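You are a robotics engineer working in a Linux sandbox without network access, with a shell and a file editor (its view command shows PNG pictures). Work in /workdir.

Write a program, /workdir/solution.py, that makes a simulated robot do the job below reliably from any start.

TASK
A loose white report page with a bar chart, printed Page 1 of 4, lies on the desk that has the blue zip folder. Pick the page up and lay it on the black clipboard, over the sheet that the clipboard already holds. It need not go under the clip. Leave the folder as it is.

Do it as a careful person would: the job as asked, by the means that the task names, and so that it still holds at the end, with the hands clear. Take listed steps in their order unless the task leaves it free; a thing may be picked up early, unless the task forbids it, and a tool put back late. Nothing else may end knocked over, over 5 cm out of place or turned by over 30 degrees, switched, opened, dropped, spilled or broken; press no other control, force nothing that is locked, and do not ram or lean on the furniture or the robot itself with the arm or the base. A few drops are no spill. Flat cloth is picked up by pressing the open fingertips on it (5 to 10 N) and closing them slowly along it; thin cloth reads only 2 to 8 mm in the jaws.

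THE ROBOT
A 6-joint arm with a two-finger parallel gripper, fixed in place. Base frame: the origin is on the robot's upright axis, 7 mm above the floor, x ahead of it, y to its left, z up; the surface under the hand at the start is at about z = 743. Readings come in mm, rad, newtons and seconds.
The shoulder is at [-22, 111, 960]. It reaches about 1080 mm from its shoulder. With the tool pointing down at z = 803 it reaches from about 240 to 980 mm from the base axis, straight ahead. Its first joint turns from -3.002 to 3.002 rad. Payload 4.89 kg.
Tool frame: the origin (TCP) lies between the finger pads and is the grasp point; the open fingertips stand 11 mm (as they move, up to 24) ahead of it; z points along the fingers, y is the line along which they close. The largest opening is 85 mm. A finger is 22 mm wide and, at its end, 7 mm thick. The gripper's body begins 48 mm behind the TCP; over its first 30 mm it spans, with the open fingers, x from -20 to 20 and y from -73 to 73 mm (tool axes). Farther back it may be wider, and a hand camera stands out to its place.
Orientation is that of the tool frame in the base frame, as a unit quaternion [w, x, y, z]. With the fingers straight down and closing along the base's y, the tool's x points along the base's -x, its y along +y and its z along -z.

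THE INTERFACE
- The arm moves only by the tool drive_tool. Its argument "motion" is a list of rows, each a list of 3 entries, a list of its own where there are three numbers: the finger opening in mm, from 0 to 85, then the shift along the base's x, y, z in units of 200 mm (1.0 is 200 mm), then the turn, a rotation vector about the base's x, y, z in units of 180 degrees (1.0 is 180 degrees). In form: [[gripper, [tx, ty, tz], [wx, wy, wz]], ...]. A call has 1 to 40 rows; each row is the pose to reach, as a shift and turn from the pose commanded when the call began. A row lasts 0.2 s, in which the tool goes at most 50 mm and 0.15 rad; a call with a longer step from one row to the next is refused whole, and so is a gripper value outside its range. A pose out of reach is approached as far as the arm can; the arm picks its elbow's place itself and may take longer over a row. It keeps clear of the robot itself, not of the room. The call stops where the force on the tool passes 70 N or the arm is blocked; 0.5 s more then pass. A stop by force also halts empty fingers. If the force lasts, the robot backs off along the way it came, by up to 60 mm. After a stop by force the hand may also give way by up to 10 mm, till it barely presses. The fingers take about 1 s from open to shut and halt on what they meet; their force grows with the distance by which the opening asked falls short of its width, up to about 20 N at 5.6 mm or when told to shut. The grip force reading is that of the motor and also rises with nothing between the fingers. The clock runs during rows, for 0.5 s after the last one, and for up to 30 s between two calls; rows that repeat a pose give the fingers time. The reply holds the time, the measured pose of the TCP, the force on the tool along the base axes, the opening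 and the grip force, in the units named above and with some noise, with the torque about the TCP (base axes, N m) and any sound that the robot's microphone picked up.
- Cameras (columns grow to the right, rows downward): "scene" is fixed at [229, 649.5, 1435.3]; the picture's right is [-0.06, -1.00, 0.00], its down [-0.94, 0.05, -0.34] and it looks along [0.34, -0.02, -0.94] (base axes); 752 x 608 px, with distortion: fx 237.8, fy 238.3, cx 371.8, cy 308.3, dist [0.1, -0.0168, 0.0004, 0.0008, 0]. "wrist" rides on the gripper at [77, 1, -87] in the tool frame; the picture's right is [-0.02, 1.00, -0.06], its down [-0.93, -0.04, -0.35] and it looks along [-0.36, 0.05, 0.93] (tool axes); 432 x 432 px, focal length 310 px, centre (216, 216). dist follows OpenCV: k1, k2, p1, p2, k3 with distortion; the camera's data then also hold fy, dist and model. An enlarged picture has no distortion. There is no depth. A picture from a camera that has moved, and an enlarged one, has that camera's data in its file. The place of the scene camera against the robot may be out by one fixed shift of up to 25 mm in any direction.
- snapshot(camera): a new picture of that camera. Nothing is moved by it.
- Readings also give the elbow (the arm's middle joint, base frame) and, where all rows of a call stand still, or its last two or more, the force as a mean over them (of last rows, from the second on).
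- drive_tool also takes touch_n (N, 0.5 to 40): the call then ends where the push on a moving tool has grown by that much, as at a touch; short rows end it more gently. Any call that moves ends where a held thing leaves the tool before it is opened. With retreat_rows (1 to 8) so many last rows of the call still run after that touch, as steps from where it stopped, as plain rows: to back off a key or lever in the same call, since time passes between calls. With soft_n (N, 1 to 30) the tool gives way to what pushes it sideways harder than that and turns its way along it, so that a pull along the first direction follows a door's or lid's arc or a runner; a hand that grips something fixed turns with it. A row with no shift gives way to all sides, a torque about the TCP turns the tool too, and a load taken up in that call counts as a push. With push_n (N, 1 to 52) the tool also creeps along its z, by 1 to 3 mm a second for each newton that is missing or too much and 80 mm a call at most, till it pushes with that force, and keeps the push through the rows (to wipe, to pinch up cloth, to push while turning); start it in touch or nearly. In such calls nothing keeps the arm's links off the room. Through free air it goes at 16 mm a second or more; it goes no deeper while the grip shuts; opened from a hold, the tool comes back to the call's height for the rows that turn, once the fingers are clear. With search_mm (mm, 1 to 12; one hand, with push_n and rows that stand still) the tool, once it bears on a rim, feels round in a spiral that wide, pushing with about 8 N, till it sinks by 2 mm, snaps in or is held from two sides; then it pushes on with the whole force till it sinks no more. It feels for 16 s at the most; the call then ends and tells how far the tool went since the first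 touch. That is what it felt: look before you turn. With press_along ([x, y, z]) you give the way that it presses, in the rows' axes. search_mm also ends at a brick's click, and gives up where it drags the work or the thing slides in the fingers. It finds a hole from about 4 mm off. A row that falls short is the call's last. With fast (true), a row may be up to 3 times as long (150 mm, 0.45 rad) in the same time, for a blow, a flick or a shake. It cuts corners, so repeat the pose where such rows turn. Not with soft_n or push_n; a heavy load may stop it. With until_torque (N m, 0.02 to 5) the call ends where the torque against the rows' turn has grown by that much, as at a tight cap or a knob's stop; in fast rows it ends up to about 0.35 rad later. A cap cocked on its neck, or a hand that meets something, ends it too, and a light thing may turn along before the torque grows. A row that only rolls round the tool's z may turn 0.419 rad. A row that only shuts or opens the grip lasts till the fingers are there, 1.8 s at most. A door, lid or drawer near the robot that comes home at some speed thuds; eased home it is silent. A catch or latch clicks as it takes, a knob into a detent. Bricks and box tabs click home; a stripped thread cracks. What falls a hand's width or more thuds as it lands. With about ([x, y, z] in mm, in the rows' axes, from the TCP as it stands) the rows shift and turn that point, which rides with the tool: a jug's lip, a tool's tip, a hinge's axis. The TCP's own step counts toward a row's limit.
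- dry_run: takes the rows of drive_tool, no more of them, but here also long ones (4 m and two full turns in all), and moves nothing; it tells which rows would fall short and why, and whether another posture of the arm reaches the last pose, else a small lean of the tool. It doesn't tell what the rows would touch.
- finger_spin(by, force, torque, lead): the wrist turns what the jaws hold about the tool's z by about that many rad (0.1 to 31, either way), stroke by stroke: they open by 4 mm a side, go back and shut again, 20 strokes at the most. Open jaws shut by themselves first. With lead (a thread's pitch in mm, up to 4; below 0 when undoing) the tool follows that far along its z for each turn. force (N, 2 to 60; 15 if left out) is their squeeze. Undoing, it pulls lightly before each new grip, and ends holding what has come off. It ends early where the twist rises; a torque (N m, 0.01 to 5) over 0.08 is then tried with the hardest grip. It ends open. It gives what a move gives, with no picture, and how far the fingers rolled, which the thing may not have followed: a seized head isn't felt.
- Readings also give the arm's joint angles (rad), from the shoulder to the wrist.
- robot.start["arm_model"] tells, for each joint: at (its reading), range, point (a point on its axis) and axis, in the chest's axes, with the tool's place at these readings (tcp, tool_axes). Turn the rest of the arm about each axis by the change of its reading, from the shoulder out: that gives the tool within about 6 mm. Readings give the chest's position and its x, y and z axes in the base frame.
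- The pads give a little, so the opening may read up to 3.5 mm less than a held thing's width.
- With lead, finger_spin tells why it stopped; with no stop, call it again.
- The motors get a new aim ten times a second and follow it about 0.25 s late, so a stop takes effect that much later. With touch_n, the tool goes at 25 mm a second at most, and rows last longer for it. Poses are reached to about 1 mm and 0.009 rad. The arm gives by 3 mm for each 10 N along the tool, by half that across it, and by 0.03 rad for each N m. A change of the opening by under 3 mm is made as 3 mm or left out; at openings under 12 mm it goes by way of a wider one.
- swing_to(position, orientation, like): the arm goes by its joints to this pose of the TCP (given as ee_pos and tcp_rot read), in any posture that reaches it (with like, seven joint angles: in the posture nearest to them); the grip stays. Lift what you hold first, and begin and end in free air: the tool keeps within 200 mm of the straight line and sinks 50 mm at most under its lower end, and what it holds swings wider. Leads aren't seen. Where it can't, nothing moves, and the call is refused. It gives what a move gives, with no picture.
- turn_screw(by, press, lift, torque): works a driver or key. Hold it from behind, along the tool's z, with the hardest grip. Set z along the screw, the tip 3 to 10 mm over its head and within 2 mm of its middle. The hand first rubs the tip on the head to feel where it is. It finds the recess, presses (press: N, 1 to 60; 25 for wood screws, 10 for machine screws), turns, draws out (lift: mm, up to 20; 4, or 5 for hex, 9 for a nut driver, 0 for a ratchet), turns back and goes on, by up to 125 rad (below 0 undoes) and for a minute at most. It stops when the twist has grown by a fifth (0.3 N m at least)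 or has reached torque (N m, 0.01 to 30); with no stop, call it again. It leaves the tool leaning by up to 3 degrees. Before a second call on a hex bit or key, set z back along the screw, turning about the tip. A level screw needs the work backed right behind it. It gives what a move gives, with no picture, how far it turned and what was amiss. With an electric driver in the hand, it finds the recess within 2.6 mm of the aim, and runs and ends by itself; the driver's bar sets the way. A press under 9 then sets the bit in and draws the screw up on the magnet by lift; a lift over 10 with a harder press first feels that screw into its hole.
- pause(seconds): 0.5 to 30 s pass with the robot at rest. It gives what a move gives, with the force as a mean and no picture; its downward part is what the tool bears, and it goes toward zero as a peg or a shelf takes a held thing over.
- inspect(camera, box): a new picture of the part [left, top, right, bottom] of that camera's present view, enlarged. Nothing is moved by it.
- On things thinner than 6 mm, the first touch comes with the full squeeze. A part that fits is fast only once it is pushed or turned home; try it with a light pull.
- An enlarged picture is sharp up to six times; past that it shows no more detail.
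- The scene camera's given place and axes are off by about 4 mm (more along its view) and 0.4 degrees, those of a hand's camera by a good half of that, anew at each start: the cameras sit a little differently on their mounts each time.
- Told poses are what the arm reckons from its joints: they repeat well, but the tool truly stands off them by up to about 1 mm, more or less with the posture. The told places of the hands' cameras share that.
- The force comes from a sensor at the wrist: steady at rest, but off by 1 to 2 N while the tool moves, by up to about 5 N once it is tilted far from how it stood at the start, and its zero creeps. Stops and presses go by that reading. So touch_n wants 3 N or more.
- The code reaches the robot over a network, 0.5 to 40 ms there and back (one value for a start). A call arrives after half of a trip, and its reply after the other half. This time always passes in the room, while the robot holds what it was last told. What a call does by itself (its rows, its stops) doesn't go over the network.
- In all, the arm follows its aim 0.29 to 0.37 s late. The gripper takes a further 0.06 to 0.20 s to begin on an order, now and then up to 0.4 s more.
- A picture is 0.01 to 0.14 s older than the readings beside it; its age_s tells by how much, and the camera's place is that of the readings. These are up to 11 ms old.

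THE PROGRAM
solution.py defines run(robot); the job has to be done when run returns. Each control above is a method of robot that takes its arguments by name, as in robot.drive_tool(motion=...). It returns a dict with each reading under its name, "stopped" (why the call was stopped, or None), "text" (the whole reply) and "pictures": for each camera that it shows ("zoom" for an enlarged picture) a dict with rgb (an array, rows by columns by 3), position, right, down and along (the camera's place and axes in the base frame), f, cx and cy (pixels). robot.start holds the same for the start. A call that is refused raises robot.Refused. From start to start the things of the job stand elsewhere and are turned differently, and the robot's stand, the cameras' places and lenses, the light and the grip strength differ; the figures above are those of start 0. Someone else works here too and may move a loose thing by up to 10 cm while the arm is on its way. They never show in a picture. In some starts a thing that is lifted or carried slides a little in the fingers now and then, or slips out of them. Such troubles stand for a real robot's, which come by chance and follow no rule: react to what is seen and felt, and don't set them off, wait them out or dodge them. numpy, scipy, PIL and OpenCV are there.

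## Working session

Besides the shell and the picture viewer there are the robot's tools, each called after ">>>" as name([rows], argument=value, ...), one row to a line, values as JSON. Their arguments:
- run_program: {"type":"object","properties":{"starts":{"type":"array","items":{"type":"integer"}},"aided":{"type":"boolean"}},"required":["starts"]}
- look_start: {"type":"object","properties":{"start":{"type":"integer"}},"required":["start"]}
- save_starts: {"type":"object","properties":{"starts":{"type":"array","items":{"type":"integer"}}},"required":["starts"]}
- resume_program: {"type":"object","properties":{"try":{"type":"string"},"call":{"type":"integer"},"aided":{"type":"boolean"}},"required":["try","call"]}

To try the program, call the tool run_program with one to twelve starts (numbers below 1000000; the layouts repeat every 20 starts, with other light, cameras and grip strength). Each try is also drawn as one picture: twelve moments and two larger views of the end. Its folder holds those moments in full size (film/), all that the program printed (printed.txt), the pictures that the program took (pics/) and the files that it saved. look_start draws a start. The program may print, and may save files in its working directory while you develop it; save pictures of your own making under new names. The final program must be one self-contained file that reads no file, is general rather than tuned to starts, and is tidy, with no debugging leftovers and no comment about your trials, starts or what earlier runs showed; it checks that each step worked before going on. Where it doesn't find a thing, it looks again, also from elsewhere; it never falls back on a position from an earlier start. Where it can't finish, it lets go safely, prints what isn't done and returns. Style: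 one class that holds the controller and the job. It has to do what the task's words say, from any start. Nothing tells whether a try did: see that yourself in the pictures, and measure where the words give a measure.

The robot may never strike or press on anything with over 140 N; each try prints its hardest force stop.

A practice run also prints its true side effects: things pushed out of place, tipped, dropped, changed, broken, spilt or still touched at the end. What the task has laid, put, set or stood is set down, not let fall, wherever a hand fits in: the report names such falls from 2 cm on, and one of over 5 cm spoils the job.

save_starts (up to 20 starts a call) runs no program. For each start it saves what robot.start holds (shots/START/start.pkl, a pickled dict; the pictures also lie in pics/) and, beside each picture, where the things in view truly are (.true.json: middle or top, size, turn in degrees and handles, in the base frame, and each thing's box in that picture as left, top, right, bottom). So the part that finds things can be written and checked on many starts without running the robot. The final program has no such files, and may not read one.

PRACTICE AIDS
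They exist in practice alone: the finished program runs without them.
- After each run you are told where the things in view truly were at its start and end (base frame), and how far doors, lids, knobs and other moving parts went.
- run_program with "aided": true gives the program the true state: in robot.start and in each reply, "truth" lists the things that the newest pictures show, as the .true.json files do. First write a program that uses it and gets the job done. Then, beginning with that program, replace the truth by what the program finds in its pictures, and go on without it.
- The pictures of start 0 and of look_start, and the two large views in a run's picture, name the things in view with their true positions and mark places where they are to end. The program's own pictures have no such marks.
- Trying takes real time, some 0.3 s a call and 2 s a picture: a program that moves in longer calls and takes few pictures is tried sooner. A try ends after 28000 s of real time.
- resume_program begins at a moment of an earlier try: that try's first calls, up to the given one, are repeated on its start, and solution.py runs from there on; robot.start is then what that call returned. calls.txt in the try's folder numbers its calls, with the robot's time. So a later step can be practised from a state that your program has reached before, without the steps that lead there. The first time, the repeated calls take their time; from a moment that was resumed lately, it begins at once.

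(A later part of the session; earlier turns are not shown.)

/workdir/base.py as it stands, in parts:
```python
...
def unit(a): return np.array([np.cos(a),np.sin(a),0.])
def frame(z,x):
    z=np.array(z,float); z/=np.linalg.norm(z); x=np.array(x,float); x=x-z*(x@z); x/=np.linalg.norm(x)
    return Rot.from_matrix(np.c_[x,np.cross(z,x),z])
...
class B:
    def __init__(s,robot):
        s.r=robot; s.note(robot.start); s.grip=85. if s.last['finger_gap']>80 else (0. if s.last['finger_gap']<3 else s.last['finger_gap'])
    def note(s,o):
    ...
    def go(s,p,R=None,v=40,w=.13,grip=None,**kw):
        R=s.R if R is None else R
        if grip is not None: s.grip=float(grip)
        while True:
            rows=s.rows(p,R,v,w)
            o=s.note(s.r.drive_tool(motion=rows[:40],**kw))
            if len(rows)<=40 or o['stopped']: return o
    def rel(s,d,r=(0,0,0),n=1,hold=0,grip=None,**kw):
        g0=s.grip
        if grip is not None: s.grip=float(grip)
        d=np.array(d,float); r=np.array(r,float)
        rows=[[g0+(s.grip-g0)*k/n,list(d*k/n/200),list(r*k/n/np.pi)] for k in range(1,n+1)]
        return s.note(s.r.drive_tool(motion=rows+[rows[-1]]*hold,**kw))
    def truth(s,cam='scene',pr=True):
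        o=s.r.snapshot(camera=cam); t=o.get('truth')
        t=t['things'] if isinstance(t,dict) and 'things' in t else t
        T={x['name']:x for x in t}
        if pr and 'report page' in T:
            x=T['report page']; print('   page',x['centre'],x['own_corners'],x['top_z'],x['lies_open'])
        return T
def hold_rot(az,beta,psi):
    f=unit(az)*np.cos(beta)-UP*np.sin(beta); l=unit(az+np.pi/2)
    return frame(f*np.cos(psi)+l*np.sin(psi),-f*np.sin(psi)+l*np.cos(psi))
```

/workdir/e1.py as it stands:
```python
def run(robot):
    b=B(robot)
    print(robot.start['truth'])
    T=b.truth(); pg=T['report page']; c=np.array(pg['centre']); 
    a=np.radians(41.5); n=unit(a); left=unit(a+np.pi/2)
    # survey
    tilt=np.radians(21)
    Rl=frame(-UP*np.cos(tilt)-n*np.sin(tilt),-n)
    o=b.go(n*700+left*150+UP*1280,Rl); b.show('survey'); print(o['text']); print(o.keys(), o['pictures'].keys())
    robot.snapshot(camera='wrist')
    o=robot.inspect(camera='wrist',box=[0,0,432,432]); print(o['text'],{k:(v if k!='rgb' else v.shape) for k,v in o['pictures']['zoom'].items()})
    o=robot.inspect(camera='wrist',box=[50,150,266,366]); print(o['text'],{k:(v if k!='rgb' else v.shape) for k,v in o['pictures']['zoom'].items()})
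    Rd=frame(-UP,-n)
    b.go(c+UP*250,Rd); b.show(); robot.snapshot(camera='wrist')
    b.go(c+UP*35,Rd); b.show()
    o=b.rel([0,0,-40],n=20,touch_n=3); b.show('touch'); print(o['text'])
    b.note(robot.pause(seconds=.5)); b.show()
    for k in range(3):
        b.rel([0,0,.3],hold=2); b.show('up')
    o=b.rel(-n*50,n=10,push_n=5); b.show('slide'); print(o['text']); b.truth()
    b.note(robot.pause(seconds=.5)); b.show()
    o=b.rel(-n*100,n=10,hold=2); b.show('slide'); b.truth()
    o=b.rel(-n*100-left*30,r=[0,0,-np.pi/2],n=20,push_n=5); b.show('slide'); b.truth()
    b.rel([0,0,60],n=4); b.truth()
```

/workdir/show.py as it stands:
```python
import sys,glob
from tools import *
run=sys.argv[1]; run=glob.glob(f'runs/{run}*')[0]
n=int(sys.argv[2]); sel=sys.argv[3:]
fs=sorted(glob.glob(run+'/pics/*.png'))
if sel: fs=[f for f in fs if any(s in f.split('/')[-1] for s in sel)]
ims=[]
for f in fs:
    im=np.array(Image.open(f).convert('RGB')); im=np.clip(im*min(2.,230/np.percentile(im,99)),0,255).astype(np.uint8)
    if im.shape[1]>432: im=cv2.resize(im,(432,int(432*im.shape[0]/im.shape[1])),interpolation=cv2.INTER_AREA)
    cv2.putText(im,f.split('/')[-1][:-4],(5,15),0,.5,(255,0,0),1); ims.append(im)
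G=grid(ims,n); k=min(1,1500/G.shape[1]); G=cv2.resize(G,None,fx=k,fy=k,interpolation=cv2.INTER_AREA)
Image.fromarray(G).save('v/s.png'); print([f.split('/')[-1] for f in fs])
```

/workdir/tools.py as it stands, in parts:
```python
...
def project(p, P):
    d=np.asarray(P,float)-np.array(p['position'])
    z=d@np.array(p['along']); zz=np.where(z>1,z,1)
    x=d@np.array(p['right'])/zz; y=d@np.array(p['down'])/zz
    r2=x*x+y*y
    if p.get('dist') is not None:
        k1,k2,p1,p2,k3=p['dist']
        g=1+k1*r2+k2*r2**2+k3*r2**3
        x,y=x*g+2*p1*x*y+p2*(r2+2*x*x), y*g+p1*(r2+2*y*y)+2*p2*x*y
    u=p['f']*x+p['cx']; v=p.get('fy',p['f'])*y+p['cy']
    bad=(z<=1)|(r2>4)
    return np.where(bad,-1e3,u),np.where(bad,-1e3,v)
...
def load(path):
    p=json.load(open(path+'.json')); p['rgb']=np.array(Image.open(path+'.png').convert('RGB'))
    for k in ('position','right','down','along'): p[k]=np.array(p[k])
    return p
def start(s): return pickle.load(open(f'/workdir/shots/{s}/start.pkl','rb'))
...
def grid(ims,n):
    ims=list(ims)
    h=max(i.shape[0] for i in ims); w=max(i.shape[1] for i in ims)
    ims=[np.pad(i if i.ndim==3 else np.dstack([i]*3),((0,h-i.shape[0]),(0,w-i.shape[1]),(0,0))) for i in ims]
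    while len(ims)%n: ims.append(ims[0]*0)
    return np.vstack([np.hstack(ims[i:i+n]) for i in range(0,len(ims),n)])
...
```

View /workdir/v/s.png

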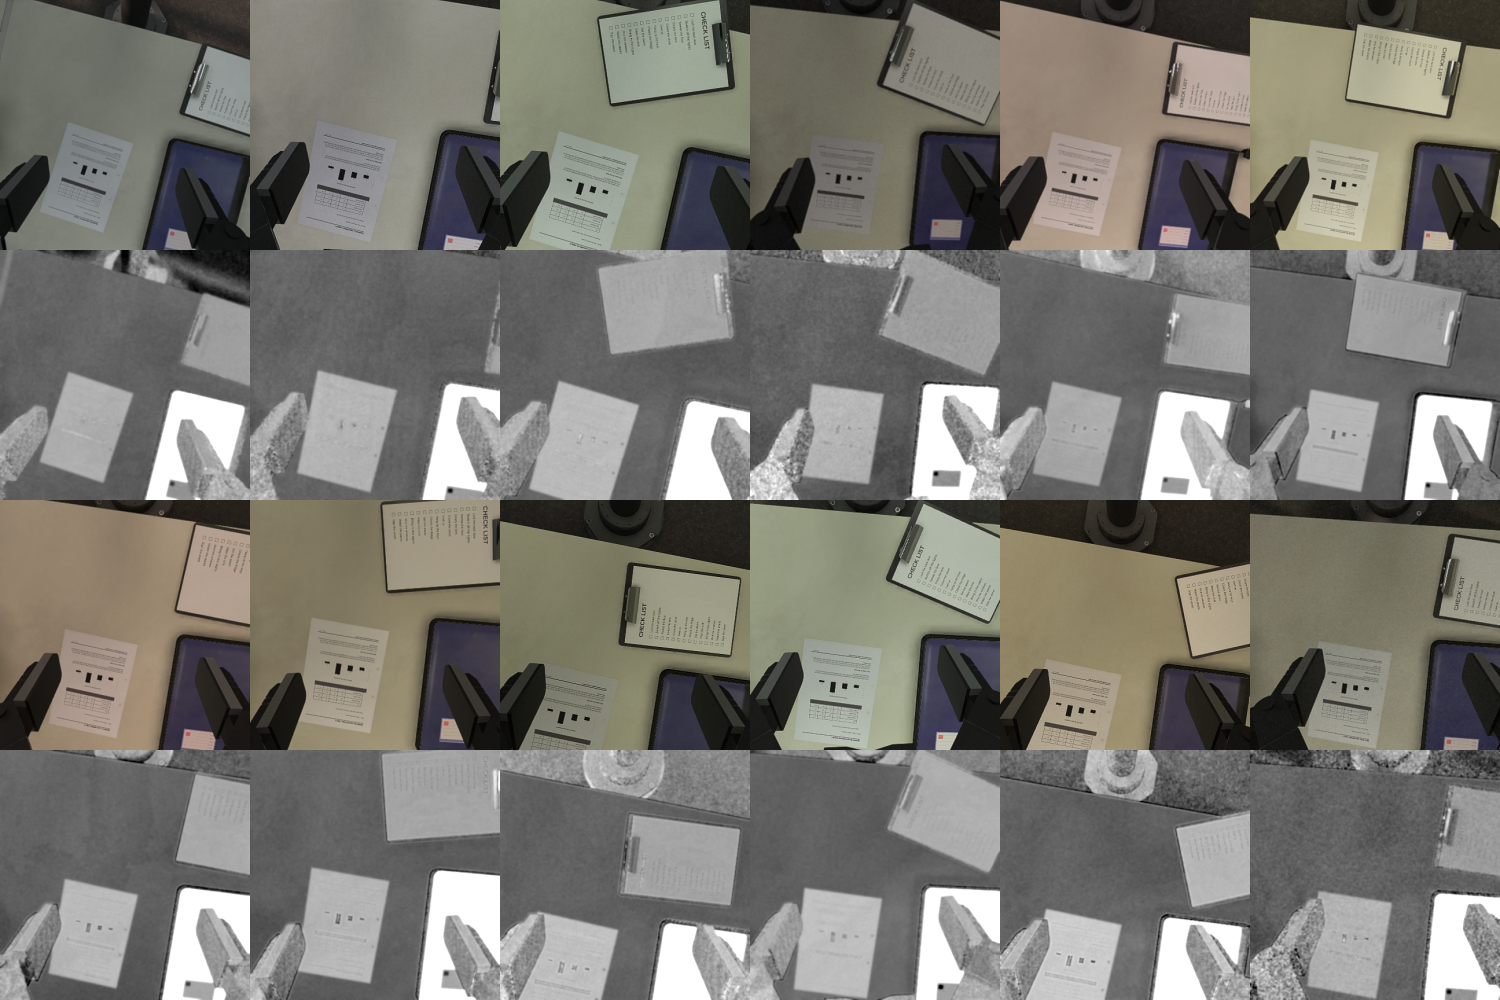

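```bash
cd /workdir; cat > e7.py <<'E'
def run(robot):
    b=B(robot)
    a=np.radians(43); n=unit(a); left=unit(a+np.pi/2)
    b.rel(-n*90-left*150,n=12,push_n=4); b.truth()
    for k in range(4):
        b.rel(-left*70,n=7,push_n=4); print(b.p,b.last['contact_force']); b.truth()
    b.rel([0,0,100],n=4)
E
cat base.py e7.py > solution.py
```

```text
(no output)
```

>>> resume_program(try="002_start0", call=20, aided=true)

```text
start 0: the program ran to its end; ended at 40 s after 11 calls; force stops 0; side effects: none; picture: runs/008_start0/film.png
truly, at the start (base frame, mm): report page middle [675.0, 594.0, 744.0], its own corners [[494.0, 582.0, 744.0], [627.0, 419.0, 745.0], [857.0, 606.0, 744.0], [724.0, 769.0, 745.0]], 100% lying open; clipboard middle [160.0, 612.0, 752.0], turned -142.0 degrees
truly, at the end (base frame, mm): report page middle [735.0, 30.0, 743.0], its own corners [[723.0, 211.0, 744.0], [560.0, 79.0, 744.0], [748.0, -152.0, 743.0], [910.0, -19.0, 744.0]], 100% lying open; clipboard middle [160.0, 612.0, 752.0], turned -142.0 degrees
truly, parts that move: folder cover turns from 0 (shut) to 180 (open) degrees: -0 at the start, -0 to -0 on the way, -0 at the end
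   page [544.0, 234.0, 743.0] [[532.0, 416.0, 744.0], [369.0, 283.0, 744.0], [556.0, 53.0, 743.0], [719.0, 185.0, 744.0]] 744.0 1.0
[591.4 183.9 754.9] [0.0, 0.5, 2.8]
   page [592.0, 183.0, 743.0] [[580.0, 365.0, 744.0], [417.0, 232.0, 744.0], [604.0, 2.0, 743.0], [767.0, 134.0, 744.0]] 744.0 1.0
[639.5 133.2 755.1] [-0.5, 0.3, 2.7]
   page [640.0, 132.0, 743.0] [[628.0, 314.0, 744.0], [465.0, 181.0, 744.0], [652.0, -49.0, 743.0], [815.0, 83.0, 744.0]] 744.0 1.0
[687.3  81.8 755. ] [-0.7, 0.8, 3.3]
   page [688.0, 81.0, 743.0] [[676.0, 262.0, 744.0], [513.0, 130.0, 744.0], [700.0, -101.0, 743.0], [863.0, 32.0, 744.0]] 744.0 1.0
[734.6  30.6 754.9] [-1.0, 0.8, 5.3]
   page [735.0, 30.0, 743.0] [[723.0, 211.0, 744.0], [560.0, 79.0, 744.0], [748.0, -152.0, 743.0], [911.0, -19.0, 744.0]] 744.0 1.0
```

```bash
cd /workdir; cat > e8.py <<'E'
def run(robot):
    b=B(robot)
    a=np.radians(43); n=unit(a); left=unit(a+np.pi/2); psi=np.radians(45)
    p=b.p+n*60+left*60
    for be in (90,30,10,0,-10,60):
        o=b.go(p,hold_rot(a+.6,np.radians(be),psi),v=20); print(be,b.p); b.truth(); robot.snapshot(camera='wrist')
    b.rel([0,0,0],grip=20,hold=8); b.truth()
E
cat base.py e8.py > solution.py
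```

```text
(no output)
```

>>> resume_program(try="005_start0", call=39, aided=true)

```text
start 0: the program ran to its end; ended at 48 s after 20 calls; force stops 0; side effects: none; picture: runs/009_start0/film.png
truly, at the start (base frame, mm): report page middle [675.0, 594.0, 744.0], its own corners [[494.0, 582.0, 744.0], [627.0, 419.0, 745.0], [857.0, 606.0, 744.0], [724.0, 769.0, 745.0]], 100% lying open; clipboard middle [160.0, 612.0, 752.0], turned -142.0 degrees
truly, at the end (base frame, mm): report page middle [560.0, 410.0, 743.0], its own corners [[502.0, 583.0, 743.0], [703.0, 522.0, 743.0], [617.0, 238.0, 743.0], [416.0, 299.0, 743.0]], 100% lying open; clipboard middle [160.0, 612.0, 752.0], turned -142.0 degrees
90 [ 510.4  284.8 1039.5]
   page [514.0, 287.0, 907.0] [[407.0, 307.0, 1052.0], [613.0, 267.0, 1059.0], [623.0, 276.0, 762.0], [415.0, 306.0, 756.0]] 1059.0 0.04
30 [ 510.5  284.4 1039.9]
   page [520.0, 321.0, 922.0] [[405.0, 300.0, 1050.0], [608.0, 247.0, 1055.0], [624.0, 304.0, 776.0], [423.0, 365.0, 776.0]] 1055.0 0.23
10 [ 510.2  284.7 1039.4]
   page [521.0, 330.0, 932.0] [[404.0, 296.0, 1047.0], [608.0, 245.0, 1050.0], [624.0, 316.0, 786.0], [422.0, 373.0, 788.0]] 1050.0 0.27
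0 [ 510.2  284.6 1039.5]
   page [520.0, 332.0, 937.0] [[404.0, 296.0, 1046.0], [607.0, 242.0, 1048.0], [623.0, 319.0, 792.0], [420.0, 375.0, 796.0]] 1048.0 0.29
-10 [ 510.3  284.9 1039.4]
   page [521.0, 335.0, 943.0] [[404.0, 294.0, 1044.0], [607.0, 242.0, 1045.0], [623.0, 324.0, 798.0], [421.0, 378.0, 802.0]] 1045.0 0.3
60 [ 510.4  284.4 1039.3]
   page [517.0, 302.0, 911.0] [[406.0, 305.0, 1051.0], [610.0, 254.0, 1058.0], [621.0, 274.0, 764.0], [420.0, 334.0, 761.0]] 1058.0 0.12
   page [560.0, 410.0, 743.0] [[502.0, 583.0, 743.0], [703.0, 522.0, 743.0], [617.0, 238.0, 743.0], [416.0, 299.0, 743.0]] 744.0 1.0
```

```bash
cd /workdir; python3 - <<'E'
from tools import *
import glob
ims=[];ch=[]
for r in sorted(glob.glob('runs/007_*')):
    fs=sorted(glob.glob(r+'/pics/*wrist.png'))[1:]
    p=load(fs[2][:-4]); im=p['rgb']
    f=np.log(cv2.GaussianBlur(im.astype(np.float32)+4,(0,0),2))
    g=np.hypot(cv2.Sobel(f,-1,1,0),cv2.Sobel(f,-1,0,1)).max(2)/8/1.74
    c=np.dstack([g>.003,g>.005,g>.008]).astype(np.uint8)*255
    ims.append(cv2.resize(im,(250,250),interpolation=cv2.INTER_AREA)); ch.append(cv2.resize(c,(250,250),interpolation=cv2.INTER_AREA))
Image.fromarray(grid(ims[:6]+ch[:6]+ims[6:]+ch[6:],6)).save('v/s.png')
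E
```

```text
(no output)
```

View /workdir/v/s.png

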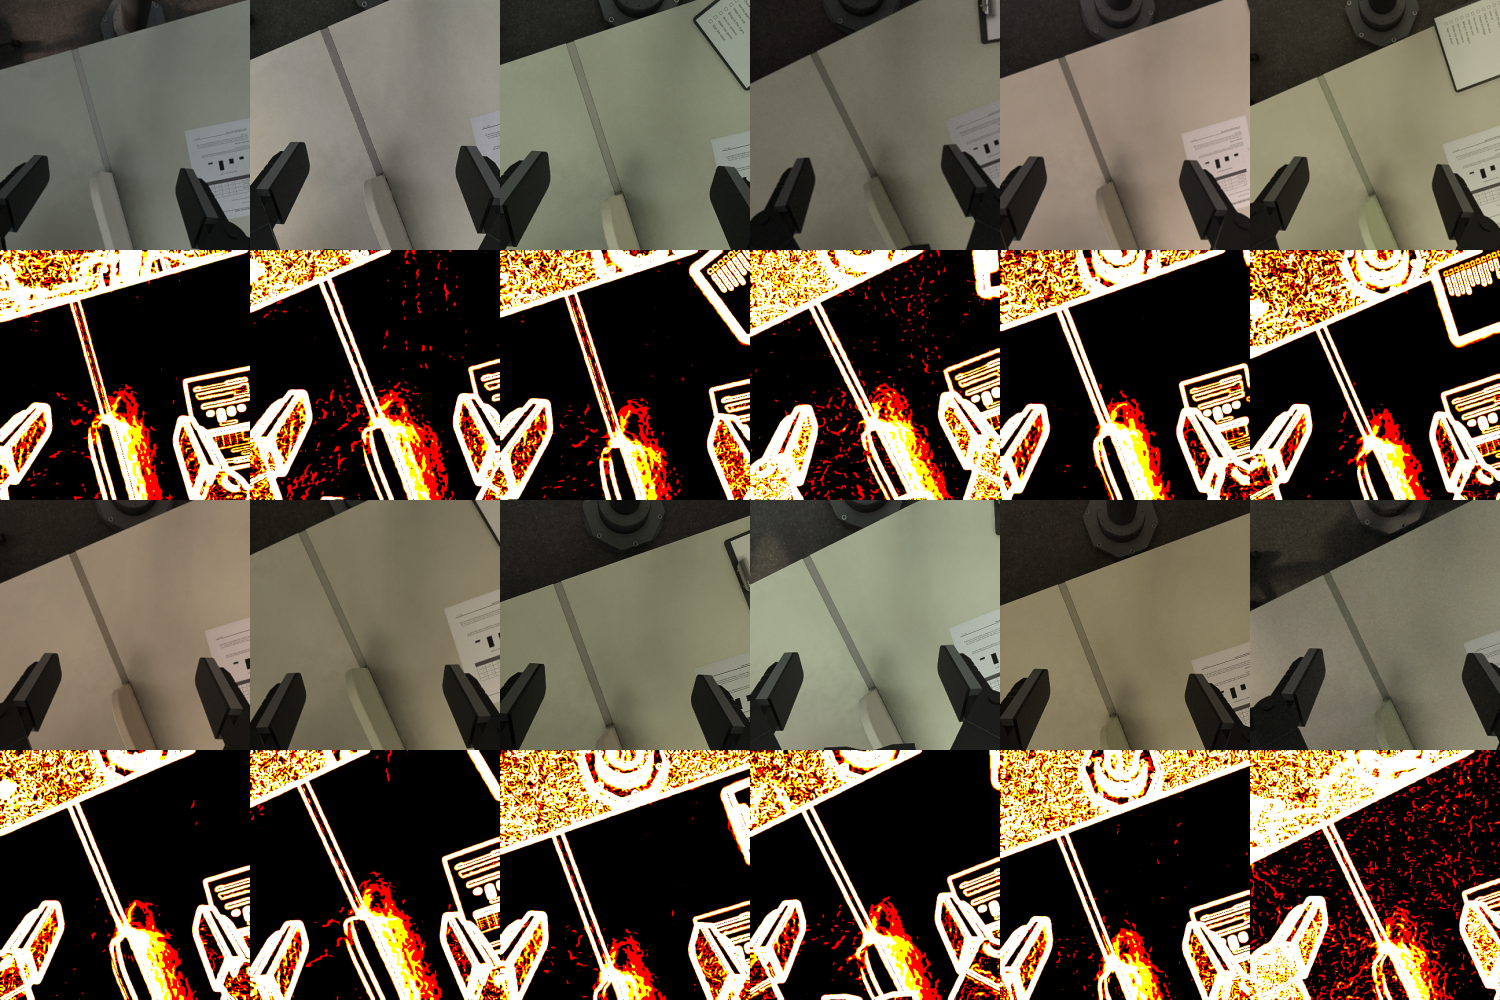

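```bash
cd /workdir; cat > main.py <<'E'
"""Lay the loose report page on the clipboard.

Paper cannot be pinched off a bare top without a crease. So the fingertips slide the page until
one short side stands out over the desk's front edge, the jaws take it there by its faces, and it
is lifted, carried hanging and unrolled over the clipboard's sheet, its head toward the clip.

Lengths are in mm and angles in rad. Places on the desk are (x, y) in the base frame.
"""
from types import SimpleNamespace as Record

import cv2
import numpy as np
from scipy import ndimage, sparse
from scipy.sparse.csgraph import dijkstra
from scipy.spatial.transform import Rotation

UP = np.array([0.0, 0.0, 1.0])
USUAL_DESK_HEIGHT = 750.0       # serves until the desk has been touched
PAGE_LENGTH, PAGE_WIDTH = 297.0, 210.0
SHEET_RISE = 6.0                # the clipboard's sheet over the desk

CELL, CHART_RANGE = 2.0, 1300.0  # top-down chart: its grid and its half width
PAPER_BLUE, FOLDER_BLUE = 0.05, 0.3  # log blue ratio over that of the bare desk

OPEN, AJAR, LOOSE, SHUT = 85.0, 56.0, 14.0, 0.0
HOLDING_GAP = 0.7               # shut jaws read more than this with paper in them
FINGERTIP = 11.0                # open fingertips ahead of the TCP
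SLIDE_FORCE = 5.0

OVERHANG = 52.0                 # of the page over the edge, for the grip
BITE = 17.0                     # of the TCP inside the page's side
SLANT = np.radians(45)          # of the fingers within the page's plane: spares the robot's stand
FRONT_STRIP = 330.0             # depth in which a faint line is a flat joint and not an upright

# Ways of the held side: (along the page from where it lies flat, over the desk, pitch in degrees).
PEEL = ((10, 57, 20), (55, 137, 45), (120, 217, 60), (190, 310, 60))
UNROLL = ((290, 320, 60), (260, 282, 60), (170, 227, 60), (85, 147, 50), (32, 77, 45), (11, 45, 45))
CARRY_HEIGHT = 325.0
ROUNDS = 8


def unit(angle):
    return np.array([np.cos(angle), np.sin(angle)])


def left_of(direction):
    return np.array([-direction[1], direction[0]])


def bearing(vector):
    return float(np.arctan2(vector[1], vector[0]))


def wrap(angle):
    return (angle + np.pi) % (2 * np.pi) - np.pi


def at(place, z=0.0):
    return np.array([place[0], place[1], z], float)


def tool_frame(z_axis, x_hint):
    y_axis = np.cross(z_axis, x_hint)
    y_axis /= np.linalg.norm(y_axis)
    return Rotation.from_matrix(np.column_stack([np.cross(y_axis, z_axis), y_axis, z_axis]))


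def pointing_down(heading):
    """Fingers straight down, the camera on the side opposite to the heading."""
    return tool_frame(-UP, -at(unit(heading)))


def holding_page(heading, pitch_degrees):
    """Pads in the plane of a page that leaves them along the heading, pitched down."""
    pitch = np.radians(pitch_degrees)
    ahead = at(unit(heading)) * np.cos(pitch) - UP * np.sin(pitch)
    left = at(left_of(unit(heading)))
    return tool_frame(ahead * np.cos(SLANT) + left * np.sin(SLANT), -ahead)


def project(picture, points):
    """Columns and rows of base-frame points; far outside for points that cannot be in view."""
    axes = np.array([picture[name] for name in ("right", "down", "along")], np.float32)
    x, y, z = np.moveaxis((points - np.float32(picture["position"])) @ axes.T, -1, 0)
    visible = np.hypot(x, y) < 2 * z
    z = np.where(visible, z, np.inf)
    x, y = x / z, y / z
    if picture.get("dist") is not None:
        k1, k2, p1, p2, k3 = map(float, picture["dist"])
        r2 = x * x + y * y
        gain = 1 + r2 * (k1 + r2 * (k2 + r2 * k3))
        x, y = (x * gain + 2 * p1 * x * y + p2 * (r2 + 2 * x * x),
                y * gain + 2 * p2 * x * y + p1 * (r2 + 2 * y * y))
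    column = picture["f"] * x + picture["cx"] - 0.5
    row = picture.get("fy", picture["f"]) * y + picture["cy"] - 0.5
    return np.float32(np.where(visible, column, -1e3)), np.float32(np.where(visible, row, -1e3))


def morph(mask, operation, size):
    cells = 2 * int(round(size / CELL / 2)) + 1
    disc = cv2.getStructuringElement(cv2.MORPH_ELLIPSE, (cells, cells))
    return cv2.morphologyEx(np.uint8(mask), operation, disc) > 0


def places(mask):
    """The desk places of a chart's marked cells."""
    return np.argwhere(mask)[:, ::-1] * CELL - CHART_RANGE


def sample(layer, points):
    cells = np.clip(np.rint((points + CHART_RANGE) / CELL).astype(int), 0, len(layer) - 1)
    return layer[cells[..., 1], cells[..., 0]]


def lattice(origin, heading, along, across):
    """Places at the given distances along a heading (rows) and to its left (columns)."""
    return (origin + np.asarray(along)[:, None, None] * unit(heading)
            + np.asarray(across)[None, :, None] * left_of(unit(heading)))


def patches(mask, least_area):
    """Connected parts of a mask with their holes filled, the largest first."""
    outlines = cv2.findContours(np.uint8(mask), cv2.RETR_EXTERNAL, cv2.CHAIN_APPROX_SIMPLE)[0]
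    return [cv2.drawContours(np.zeros(mask.shape, np.uint8), [outline], 0, 1, cv2.FILLED) > 0
            for outline in sorted(outlines, key=cv2.contourArea, reverse=True)
            if cv2.contourArea(outline) * CELL ** 2 > least_area]


class PageJob:
    """Moves the arm, reads the pictures and does the job."""

    def __init__(self, robot):
        self.robot = robot
        self.opening = OPEN
        self.note(robot.start)
        wrist = robot.start["pictures"]["wrist"]
        self.camera_offset = self.rotation.inv().apply(wrist["position"] - self.position)
        view = self.rotation.inv().apply(np.array(wrist["along"]))
        self.camera_lean = float(np.arctan2(-view[0], view[2]))
        ticks = np.arange(-CHART_RANGE, CHART_RANGE, CELL, dtype=np.float32)
        self.grid = np.stack(np.meshgrid(ticks, ticks), axis=-1)
        self.desk_z = USUAL_DESK_HEIGHT
        self.desk_touched = False
        self.folder_bearing = None
        self.lifted_from = None

    # ---------------------------------------------------------------- moving

    def note(self, reply):
        self.reply = reply
        self.position = np.array(reply["ee_pos"], float)
        self.rotation = Rotation.from_quat(np.roll(reply["tcp_rot"], -1))

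    def rows(self, poses, step=45.0, turn_step=0.13):
        """Rows that lead through the poses, each a position and a rotation."""
        rows, position, rotation = [], self.position, self.rotation
        for next_position, next_rotation in poses:
            shift, turn = next_position - position, (next_rotation * rotation.inv()).as_rotvec()
            count = int(max(np.linalg.norm(shift) / step, np.linalg.norm(turn) / turn_step)) + 1
            for share in np.arange(1, count + 1) / count:
                rows.append((position + share * shift, Rotation.from_rotvec(share * turn) * rotation))
            position, rotation = next_position, next_rotation
        return rows

    def motion(self, rows):
        return [[self.opening, ((position - self.position) / 200).tolist(),
                 ((rotation * self.rotation.inv()).as_rotvec() / np.pi).tolist()]
                for position, rotation in rows]

    def move(self, *poses, step=45.0, turn_step=0.13, **options):
        """Go through the poses; raises if the arm is stopped or does not get there."""
        rows = self.rows(poses, step, turn_step)
        for first in range(0, len(rows), 40):
            self.note(self.robot.drive_tool(motion=self.motion(rows[first:first + 40]), **options))
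            if self.reply["stopped"]:
                raise RuntimeError(self.reply["stopped"])
        if np.linalg.norm(self.position - rows[-1][0]) > 10:
            raise RuntimeError("the arm fell short of its aim")

    def can_reach(self, *poses):
        rows = self.rows(poses, step=150.0, turn_step=0.5)
        return "would fall short" not in self.robot.dry_run(motion=self.motion(rows))["text"]

    def set_fingers(self, opening, rows=1):
        openings = np.linspace(self.opening, opening, rows + 1)[1:].tolist() + [opening]
        self.opening = opening
        self.note(self.robot.drive_tool(motion=[[gap, [0, 0, 0], [0, 0, 0]] for gap in openings]))

    def rise(self, height):
        if self.position[2] < self.desk_z + height - 5:
            self.move((at(self.position, self.desk_z + height), self.rotation), step=30.0)

    def touch_down(self, depth):
        """Lower the fingertips until they bear lightly on what is under them."""
        rows = self.rows([(self.position - depth * UP, self.rotation)], step=2.5)
        self.note(self.robot.drive_tool(motion=self.motion(rows), touch_n=3.5))
        if not self.reply["stopped"]:
            raise RuntimeError("the fingertips found nothing to touch")
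        self.note(self.robot.drive_tool(motion=[[self.opening, [0, 0, 0], [0, 0, 0]]] * 5,
                                        push_n=SLIDE_FORCE))

    def holds_page(self):
        return self.opening == SHUT and self.reply["finger_gap"] > HOLDING_GAP

    # ---------------------------------------------------------------- looking

    def snapshot(self, camera="wrist"):
        """A picture, with the mask of the pixels that the fingers hide."""
        picture = dict(self.robot.snapshot(camera=camera)["pictures"][camera])
        hidden = np.zeros(picture["rgb"].shape[:2], np.uint8)
        if camera == "wrist":
            pad = self.reply["finger_gap"] / 2
            tip = FINGERTIP + 3 if self.opening == OPEN else 27.0
            parts = (((pad - 3, tip), (pad + 11, tip), (pad - 3, -45), (pad + 30, -45)),
                     ((pad, tip - 45), (pad + 40, tip - 55), (pad, -60), (78, -60)))
            for side in (-1, 1):
                for part in parts:
                    corners = [(x, side * y, z) for x in (-16, 16) for y, z in part]
                    pixels = np.stack(project(picture, self.position + self.rotation.apply(corners)), 1)
                    hull = cv2.convexHull(np.int32(pixels[pixels[:, 0] > -1e3]))
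                    cv2.fillConvexPoly(hidden, hull, 1)
        picture["hidden"] = cv2.dilate(hidden, np.ones((9, 9), np.uint8)) > 0
        return picture

    def look_at(self, place, height, standoff=0.0):
        """A wrist picture of a place, from as nearly over it as the arm can get."""
        outward = unit(bearing(place))
        for further in (0, 50, -50, 100, -100, 150, 200, 275, 350, 450):
            back = standoff + further
            lean = np.arctan2(back, height) + np.radians(7) - self.camera_lean
            rotation = tool_frame(at(outward) * np.sin(lean) - UP * np.cos(lean), -at(outward))
            camera = at(place - back * outward, self.desk_z + height)
            position = camera - rotation.apply(self.camera_offset)
            if self.can_reach((position, rotation), (position + 15 * at(outward), rotation)):
                self.move((position, rotation), (position, rotation), (position, rotation))
                return self.snapshot()
        raise RuntimeError("no viewpoint is in reach")

    def chart(self, pictures, rise=0.0):
        """A top-down chart of the level `rise` over the desk, from one or more pictures."""
        level = np.dstack([self.grid, np.full(self.grid.shape[:2], self.desk_z + rise, np.float32)])
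        layers = np.zeros(level.shape, np.float32)
        nearest = np.full(level.shape[:2], np.inf, np.float32)
        for picture in pictures:
            image = np.dstack([self.features(picture), ~picture["hidden"]])
            mapped = cv2.remap(image, *project(picture, level), cv2.INTER_LINEAR)
            distance = np.linalg.norm(level - np.float32(picture["position"]), axis=-1)
            better = (mapped[..., 3] > 0.999) & (distance < nearest)
            layers[better], nearest[better] = mapped[better, :3], distance[better]
        light, blue, slope = np.moveaxis(layers, -1, 0)
        seen = np.isfinite(nearest)
        bright = seen & (light > 0.52)
        paper = bright & (blue > PAPER_BLUE) & (blue < FOLDER_BLUE)
        return Record(seen=seen, light=light, blue=blue, lines=slope > 0.018, dark=seen & ~bright,
                      bare=bright & (blue <= PAPER_BLUE), paper=morph(paper, cv2.MORPH_OPEN, 4))

    @staticmethod
    def features(picture):
        """Brightness and blueness against the bare desk, and the steepness of colour changes."""
        rgb = np.float32(picture["rgb"]) + 4
        light = cv2.GaussianBlur(rgb.mean(axis=2), (0, 0), 0.6)
        logs = np.log(cv2.GaussianBlur(rgb, (0, 0), 1.3))
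        blue = logs[..., 2] - logs[..., :2].mean(axis=2)
        bright = ~picture["hidden"] & (light > 0.6 * np.percentile(light, 90))
        desk = bright & (blue < np.percentile(blue[bright], 5) + PAPER_BLUE)
        logs = cv2.GaussianBlur(logs, (0, 0), 1.5)
        slope = np.hypot(*np.gradient(logs, axis=(0, 1))).max(axis=2)
        return np.dstack([light / np.median(light[desk]), blue - np.median(blue[desk]), slope])

    def find_folder(self, chart):
        away = np.linalg.norm(self.grid, axis=-1) > 450
        blue = morph(away & chart.seen & (chart.blue > FOLDER_BLUE), cv2.MORPH_OPEN, 24)
        for patch in patches(blue, 8000):
            around = morph(patch, cv2.MORPH_DILATE, 120) & ~patch & chart.seen
            if np.median(chart.light[patch]) < 0.7 and chart.dark[around].mean() < 0.6:
                return places(patch).mean(axis=0)
        return None

    @staticmethod
    def find_edge(chart):
        """The desk's front edge: the heading of its inward normal and its distance from the base."""
        top = morph(chart.bare, cv2.MORPH_OPEN, 20)
        rim = places(morph(top, cv2.MORPH_DILATE, 8) & chart.seen & ~chart.dark
                     & morph(chart.dark, cv2.MORPH_DILATE, 4))
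        inside = places(top)[::50]
        best = np.zeros(len(rim), bool)
        for heading in np.radians(np.arange(0, 360, 0.5)) if len(inside) else ():
            depth = rim @ unit(heading)
            front = (depth > 0) & (depth < np.percentile(inside @ unit(heading), 4))
            if front.sum() > best.sum():
                mode = np.convolve(np.bincount(depth[front].astype(int)), np.ones(5), "same").argmax()
                on_line = np.abs(depth - mode) < 4
                best = on_line if on_line.sum() > best.sum() else best
        if best.sum() < 40:
            return None
        middle = rim[best].mean(axis=0)
        normal = np.linalg.svd(rim[best] - middle, full_matrices=False)[2][1]
        normal *= np.sign(normal @ middle)
        return Record(heading=bearing(normal), distance=float(normal @ middle) - CELL / 2)

    @staticmethod
    def find_papers(chart):
        """Rectangles fitted to the paper-coloured patches, each with its heading along its length."""
        papers = []
        for patch in patches(morph(chart.paper, cv2.MORPH_CLOSE, 4), 12000):
            patch = morph(patch, cv2.MORPH_OPEN, 16)
            rim = places(patch & ~morph(patch, cv2.MORPH_ERODE, 4))
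            if len(rim) < 100:
                continue
            centre, size, degrees = cv2.minAreaRect(np.float32(rim))
            heading = np.radians(degrees + (90 if size[1] > size[0] else 0))
            centre, half = np.array(centre), np.array([max(size), min(size)]) / 2
            for tolerance in (12, 8, 5, 4):
                axes = np.array([unit(heading), left_of(unit(heading))])
                local = (rim - centre) @ axes.T
                miss = np.abs(local) - half
                end = miss[:, 0] > miss[:, 1]
                normal = np.sign(local) * np.column_stack([end, ~end])
                lever = local[:, 0] * normal[:, 1] - local[:, 1] * normal[:, 0]
                near = np.abs(miss.max(axis=1)) < tolerance
                change = np.linalg.lstsq(np.column_stack([normal, end, ~end, lever])[near],
                                         miss.max(axis=1)[near], rcond=None)[0]
                centre, half, heading = centre + change[:2] @ axes, half + change[2:4], heading + change[4]
            outside = rim[:, None] + (normal @ axes)[:, None] * np.arange(2, 10, 2)[:, None]
            papers.append(Record(centre=centre, heading=heading, patch=patch,
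                                 length=2 * half[0] + CELL, width=2 * half[1] + CELL,
                                 whole=sample(chart.seen, outside).all(axis=1).mean() > 0.85,
                                 framed=sample(chart.dark, outside).any(axis=1).mean() > 0.6))
        return papers

    @staticmethod
    def is_page_sized(paper, tolerance):
        return (paper.whole and abs(paper.length / PAGE_LENGTH - 1) < tolerance
                and abs(paper.width / PAGE_WIDTH - 1) < tolerance)

    def find_sheet(self, chart):
        """The clipboard's sheet, known by its black frame; its heading points to the clip."""
        for paper in self.find_papers(chart):
            if paper.framed and self.is_page_sized(paper, 0.18):
                end, across = paper.length / 2 - np.arange(4, 20, 2), np.arange(-36, 37, 2)
                ahead, behind = (sample(chart.dark, lattice(paper.centre, paper.heading, way * end, across))
                                 for way in (1, -1))
                if max(ahead.mean(), behind.mean()) > 0.15:
                    paper.heading += np.pi * (behind.mean() > ahead.mean())
                    return paper
        return None

    def find_page(self, chart):
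        """The loose page; where its print shows, its heading points to its head."""
        for paper in self.find_papers(chart):
            if not paper.framed:
                along, across = np.arange(-100, 101, CELL), np.arange(-90, 91, CELL)
                light = sample(chart.light, lattice(paper.centre, paper.heading, along, across))
                ink = morph((light > 0) & (light < 0.6 * np.percentile(light, 75)), cv2.MORPH_OPEN, 8)
                breadth = ink.sum(axis=1) * CELL
                paper.face_up = breadth.sum() * CELL > 300
                bars = breadth * (breadth < 100)
                paper.heading += np.pi * (bars @ along > 0)  # the chart is on the lower half
                return paper
        return None

    def find_desk(self):
        """Find the way to the folder's desk: by the scene camera, else by looking round."""
        folder = self.find_folder(self.chart([self.snapshot("scene")]))
        self.rise(340)
        here = bearing(self.position)
        for turn in np.radians([0, 35, -35, 70]):
            if folder is not None:
                break
            folder = self.find_folder(self.chart([self.look_at(700 * unit(here + turn), 520, 150)]))
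        if folder is None:
            raise RuntimeError("the blue folder is not to be seen")
        self.folder_bearing = bearing(folder)

    def feel_desk(self, chart):
        """Touch the roomiest bare spot within easy reach, for the desk's height."""
        room = ndimage.distance_transform_edt(chart.bare & ~chart.lines) * CELL
        radius = np.linalg.norm(self.grid, axis=-1)
        room[(radius < 520) | (radius > 760)] = 0
        if room.max() < 80:
            raise RuntimeError("there is no bare spot on the desk")
        spot = places(room == room.max())[0]
        rotation = pointing_down(bearing(spot))
        self.move((at(spot, self.desk_z + 250), rotation), (at(spot, self.desk_z + 55), rotation))
        self.touch_down(90)
        self.desk_z, self.desk_touched = self.position[2] - FINGERTIP, True
        self.rise(200)

    def survey(self, spread):
        """Look the desk over from above; gives the pictures."""
        if self.folder_bearing is None:
            self.find_desk()
        self.rise(250)
        headings = self.folder_bearing + np.radians(spread)
        if abs(wrap(headings[-1] - bearing(self.position))) < abs(wrap(headings[0] - bearing(self.position))):
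            headings = headings[::-1]
        pictures = [self.look_at(590 * unit(heading), 530) for heading in headings]
        if not self.desk_touched:
            self.feel_desk(self.chart(pictures))
        return pictures

    # ---------------------------------------------------------------- sliding

    def grip_poses(self, edge, along_edge):
        """Over, before and at the grip on a page that overhangs the edge at that place."""
        inward = unit(edge.heading)
        grip = at((edge.distance - OVERHANG + BITE) * inward + along_edge * left_of(inward), self.desk_z - 3)
        rotation = holding_page(edge.heading, 0)
        before = grip - 55 * at(inward)
        return (before + 130 * UP, rotation), (before, rotation), (grip, rotation)

    def slide_costs(self, chart, edge, page, depths, offsets, turns):
        """How bad it is for the page to lie at each turn, depth and offset along the edge."""
        inward = self.grid @ np.float32(unit(edge.heading)) - edge.distance
        own = morph(page.patch, cv2.MORPH_DILATE, 24)
        solid = (chart.seen & ~chart.bare & (inward > 8)) | (chart.paper & (inward > -80))
        joint = (inward < FRONT_STRIP) & ~morph(solid, cv2.MORPH_OPEN, 28)
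        solid = morph(solid & ~joint, cv2.MORPH_OPEN, 4) | (chart.lines & (inward > FRONT_STRIP))
        room = ndimage.distance_transform_edt(~solid | own) * CELL
        cost = (30 * np.clip(1 - room / 45, 0, 1) ** 3 + 0.05 * chart.lines * ~own + 0.02 * (inward < 0)
                + 0.05 * ~chart.seen + 30 * (inward < -OVERHANG - 15))
        fine, margin = 5.0, 200.0
        area = lattice(edge.distance * unit(edge.heading), edge.heading,
                       np.arange(depths[0] - margin, depths[-1] + margin + 1, fine),
                       np.arange(offsets[0] - margin, offsets[-1] + margin + 1, fine))
        cost = np.float32(sample(cost, area))
        ticks = np.arange(-margin, margin + 1, fine)
        inner = slice(int(margin / fine), -int(margin / fine), int((depths[1] - depths[0]) / fine))
        costs = []
        for turn in turns:
            local = np.abs(lattice(np.zeros(2), -turn, ticks, ticks))
            outline = np.float32((local <= (PAGE_LENGTH / 2, PAGE_WIDTH / 2)).all(axis=-1))
            costs.append(cv2.filter2D(cost, -1, outline)[inner, inner])
        return 1 + np.maximum(costs, 0) / 10

    def plan_slide(self, chart, edge, page, sheet, final_turn):
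        """A clear way for the page to the edge, right of the clipboard: places and turns made."""
        inward, left = unit(edge.heading), left_of(unit(edge.heading))
        pitch, turn_pitch = 15.0, np.pi / 12
        now = np.array([wrap(page.heading - edge.heading), page.centre @ inward - edge.distance,
                        page.centre @ left])
        turns = np.arange(24) * turn_pitch
        depths = PAGE_LENGTH / 2 - OVERHANG + pitch * np.arange(42)
        offsets = pitch * np.arange(-36, 48)
        costs = self.slide_costs(chart, edge, page, depths, offsets, turns)
        index = np.arange(costs.size).reshape(costs.shape)
        links = []
        for way in np.array(list(np.ndindex(3, 3, 3)))[:13] - 1:
            other = np.roll(np.pad(index, ((0, 0), (1, 1), (1, 1)), constant_values=-1), way, (0, 1, 2))
            other = other[:, 1:-1, 1:-1]
            one, two = index[other >= 0], other[other >= 0]
            links.append((np.linalg.norm(way * (2, 1, 1)) * (costs.flat[one] + costs.flat[two]) / 2, one, two))
        weight, one, two = map(np.concatenate, zip(*links))
        first = index[int(round(now[0] / turn_pitch)) % 24, np.abs(depths - now[1]).argmin(),
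                      np.abs(offsets - now[2]).argmin()]
        total, previous = dijkstra(sparse.csr_matrix((weight, (one, two)), (costs.size,) * 2),
                                   directed=False, indices=first, return_predecessors=True)

        ends = index[int(round(final_turn / turn_pitch)), 0]
        score = total[ends] + 5 * costs.flat[ends] + np.maximum(offsets + 200, 0)
        score[offsets > sheet.centre @ left - PAGE_WIDTH] = np.inf
        for choice in np.argsort(score)[:12]:
            if costs.flat[ends[choice]] < 10 and self.can_reach(*self.grip_poses(edge, offsets[choice] + 15)):
                break
        else:
            raise RuntimeError("there is no free place at the edge where the hand can take the page")
        nodes = [ends[choice]]
        while nodes[-1] != first:
            nodes.append(previous[nodes[-1]])
        turn, depth, offset = np.unravel_index(nodes[::-1], costs.shape)
        way = np.vstack([now, np.column_stack([turns[turn], depths[depth], offsets[offset]])])
        way[:, 0] = np.unwrap(way[:, 0])
        way[1:-1] = ndimage.uniform_filter1d(way, 3, axis=0)[1:-1]
        return [((edge.distance + depth) * inward + offset * left, turn - now[0]) for turn, depth, offset in way]

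    def is_unmoved(self, chart, paper, rise=0.0):
        """Whether a new wrist picture shows the paper and its print where the chart has them."""
        fresh = self.chart([self.snapshot()], rise)
        shared = morph(fresh.seen & chart.seen, cv2.MORPH_ERODE, 24) & morph(paper.patch, cv2.MORPH_DILATE, 16)
        if shared.sum() * CELL ** 2 < 3000:
            return True
        then, now = (cv2.GaussianBlur(each.light, (0, 0), 2.5)[shared] for each in (chart, fresh))
        if max(then.std() / then.mean(), now.std() / now.mean()) < 0.06:
            return True
        return np.corrcoef(then, now)[0, 1] > 0.6

    def slide(self, chart, page, way):
        """Press the open fingertips on the page and lead it along the way.

        A page whose middle is out of reach is only drawn nearer; then the result is False.
        """
        turns = [turn for _, turn in way]
        heading = bearing(page.centre + way[-1][0]) - (min(turns) + max(turns)) / 2
        outward = unit(bearing(page.centre))
        for nearer in (0, 40, 80, 110):
            spot = page.centre - nearer * outward
            rotation = pointing_down(bearing(spot) if nearer else heading)
            over = (at(spot - 40 * outward, self.desk_z + 150), rotation)
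            if self.can_reach(over, (at(spot + 15 * outward, self.desk_z + 25), rotation)):
                break
        else:
            raise RuntimeError("the page is out of reach")
        self.move(over, (at(spot, self.desk_z + 25), rotation), step=35.0)
        if not self.is_unmoved(chart, page):
            raise RuntimeError("the page has been moved")
        self.touch_down(25)
        poses = []
        for place, turn in way[:8] if nearer else way:
            spin = Rotation.from_rotvec(turn * UP)
            poses.append((at(place, self.position[2]) + spin.apply(at(self.position[:2] - page.centre)),
                          spin * self.rotation))
        for first in range(0, len(poses), 10):
            self.move(*poses[first:first + 10], step=16.0, turn_step=0.1, push_n=SLIDE_FORCE)
        self.rise(150)
        return not nearer

    # ---------------------------------------------------------------- taking and laying

    def pick_up(self, place):
        """Take the page that overhangs the edge near that place, and lift it until it hangs free."""
        chart = self.chart([self.look_at(place, 380)])
        page, edge = self.find_page(chart), self.find_edge(chart)
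        if page is None or edge is None or not self.is_page_sized(page, 0.08):
            raise RuntimeError("the page is not seen at the edge")
        inward, left = unit(edge.heading), left_of(unit(edge.heading))
        along = unit(page.heading) * np.sign(unit(page.heading) @ inward)
        side = page.centre + along * (page.length / 2 - PAGE_LENGTH)  # the near side droops
        overhang = edge.distance - side @ inward
        if not -5 < overhang - OVERHANG < 12 or abs(along @ left) > 0.1:
            raise RuntimeError("the page does not overhang the edge as it should")
        edge = Record(heading=bearing(along), distance=side @ along + OVERHANG)
        over, before, grip = self.grip_poses(edge, side @ left_of(along) + 4)
        self.opening = AJAR
        self.move(over, before)
        self.move(grip, step=10.0)
        self.set_fingers(SHUT, rows=4)
        if not self.holds_page():
            self.set_fingers(AJAR)
            self.move(before, over, step=20.0)
            raise RuntimeError("the jaws missed the page")
        self.lifted_from = Record(centre=side + along * (PAGE_LENGTH / 2 + OVERHANG + 10), heading=edge.heading)
        self.carry(*self.page_way(grip[0][:2], edge.heading, PEEL))

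    def page_way(self, flat_grip, heading, way, turn_over=False):
        """The poses of a way of the held side; `turn_over` leans the hand over to the other side."""
        return [(at(flat_grip + ahead * unit(heading), self.desk_z + height),
                 holding_page(heading + np.pi, 180 - pitch) if turn_over else holding_page(heading, pitch))
                for ahead, height, pitch in way]

    def carry(self, *poses):
        self.move(*poses, step=20.0, turn_step=0.1)
        if not self.holds_page():
            raise RuntimeError("the page has slipped out of the fingers")

    def laying_way(self, centre, heading, turn_over=False):
        return self.page_way(centre - (PAGE_LENGTH / 2 - BITE) * unit(heading), heading, UNROLL, turn_over)

    def lay_down(self, centre, heading, turn_over=False):
        """Set the hanging side down, unroll the page backward from there and draw the finger out."""
        self.carry(*self.laying_way(centre, heading, turn_over))
        self.set_fingers(LOOSE)
        self.move((self.position - 55 * at(unit(heading)) + 15 * UP, self.rotation), step=6.0)
        self.rise(160)

    def lay_on_sheet(self, sheet, edge):
        """Carry the page to the clipboard, seeing to where that now is, and lay it there."""
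        inward, left = unit(edge.heading), left_of(unit(edge.heading))
        for shift in (0, 0, -90, 90, 0):
            viewpoint = sheet.centre + 150 * inward + (shift - 60) * left
            viewpoint *= min(1.0, 780 / np.linalg.norm(viewpoint))
            pose = (at(viewpoint, self.desk_z + CARRY_HEIGHT), holding_page(bearing(sheet.centre - viewpoint) - np.pi / 2, 88))
            self.carry(pose, pose, pose)
            chart = self.chart([self.snapshot()], SHEET_RISE)
            found = self.find_sheet(chart)
            if found is None:
                continue
            sheet = found
            heading = sheet.heading + np.pi * (unit(sheet.heading) @ left < 0)
            self.carry(self.laying_way(sheet.centre, heading)[0])
            if self.is_unmoved(chart, sheet, SHEET_RISE):
                self.lay_down(sheet.centre, heading)
                return sheet
        raise RuntimeError("the clipboard is not to be seen")
E
```

```text
(no output)
```

```bash
cd /workdir; ls runs/009*/pics | grep wrist.png | tail -7; python3 show.py 009 3 0{4{5..9},{5,6}{0..9}}_wrist >/dev/null
```

```text
049_wrist.png
052_wrist.png
055_wrist.png
058_wrist.png
061_wrist.png
064_wrist.png
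```

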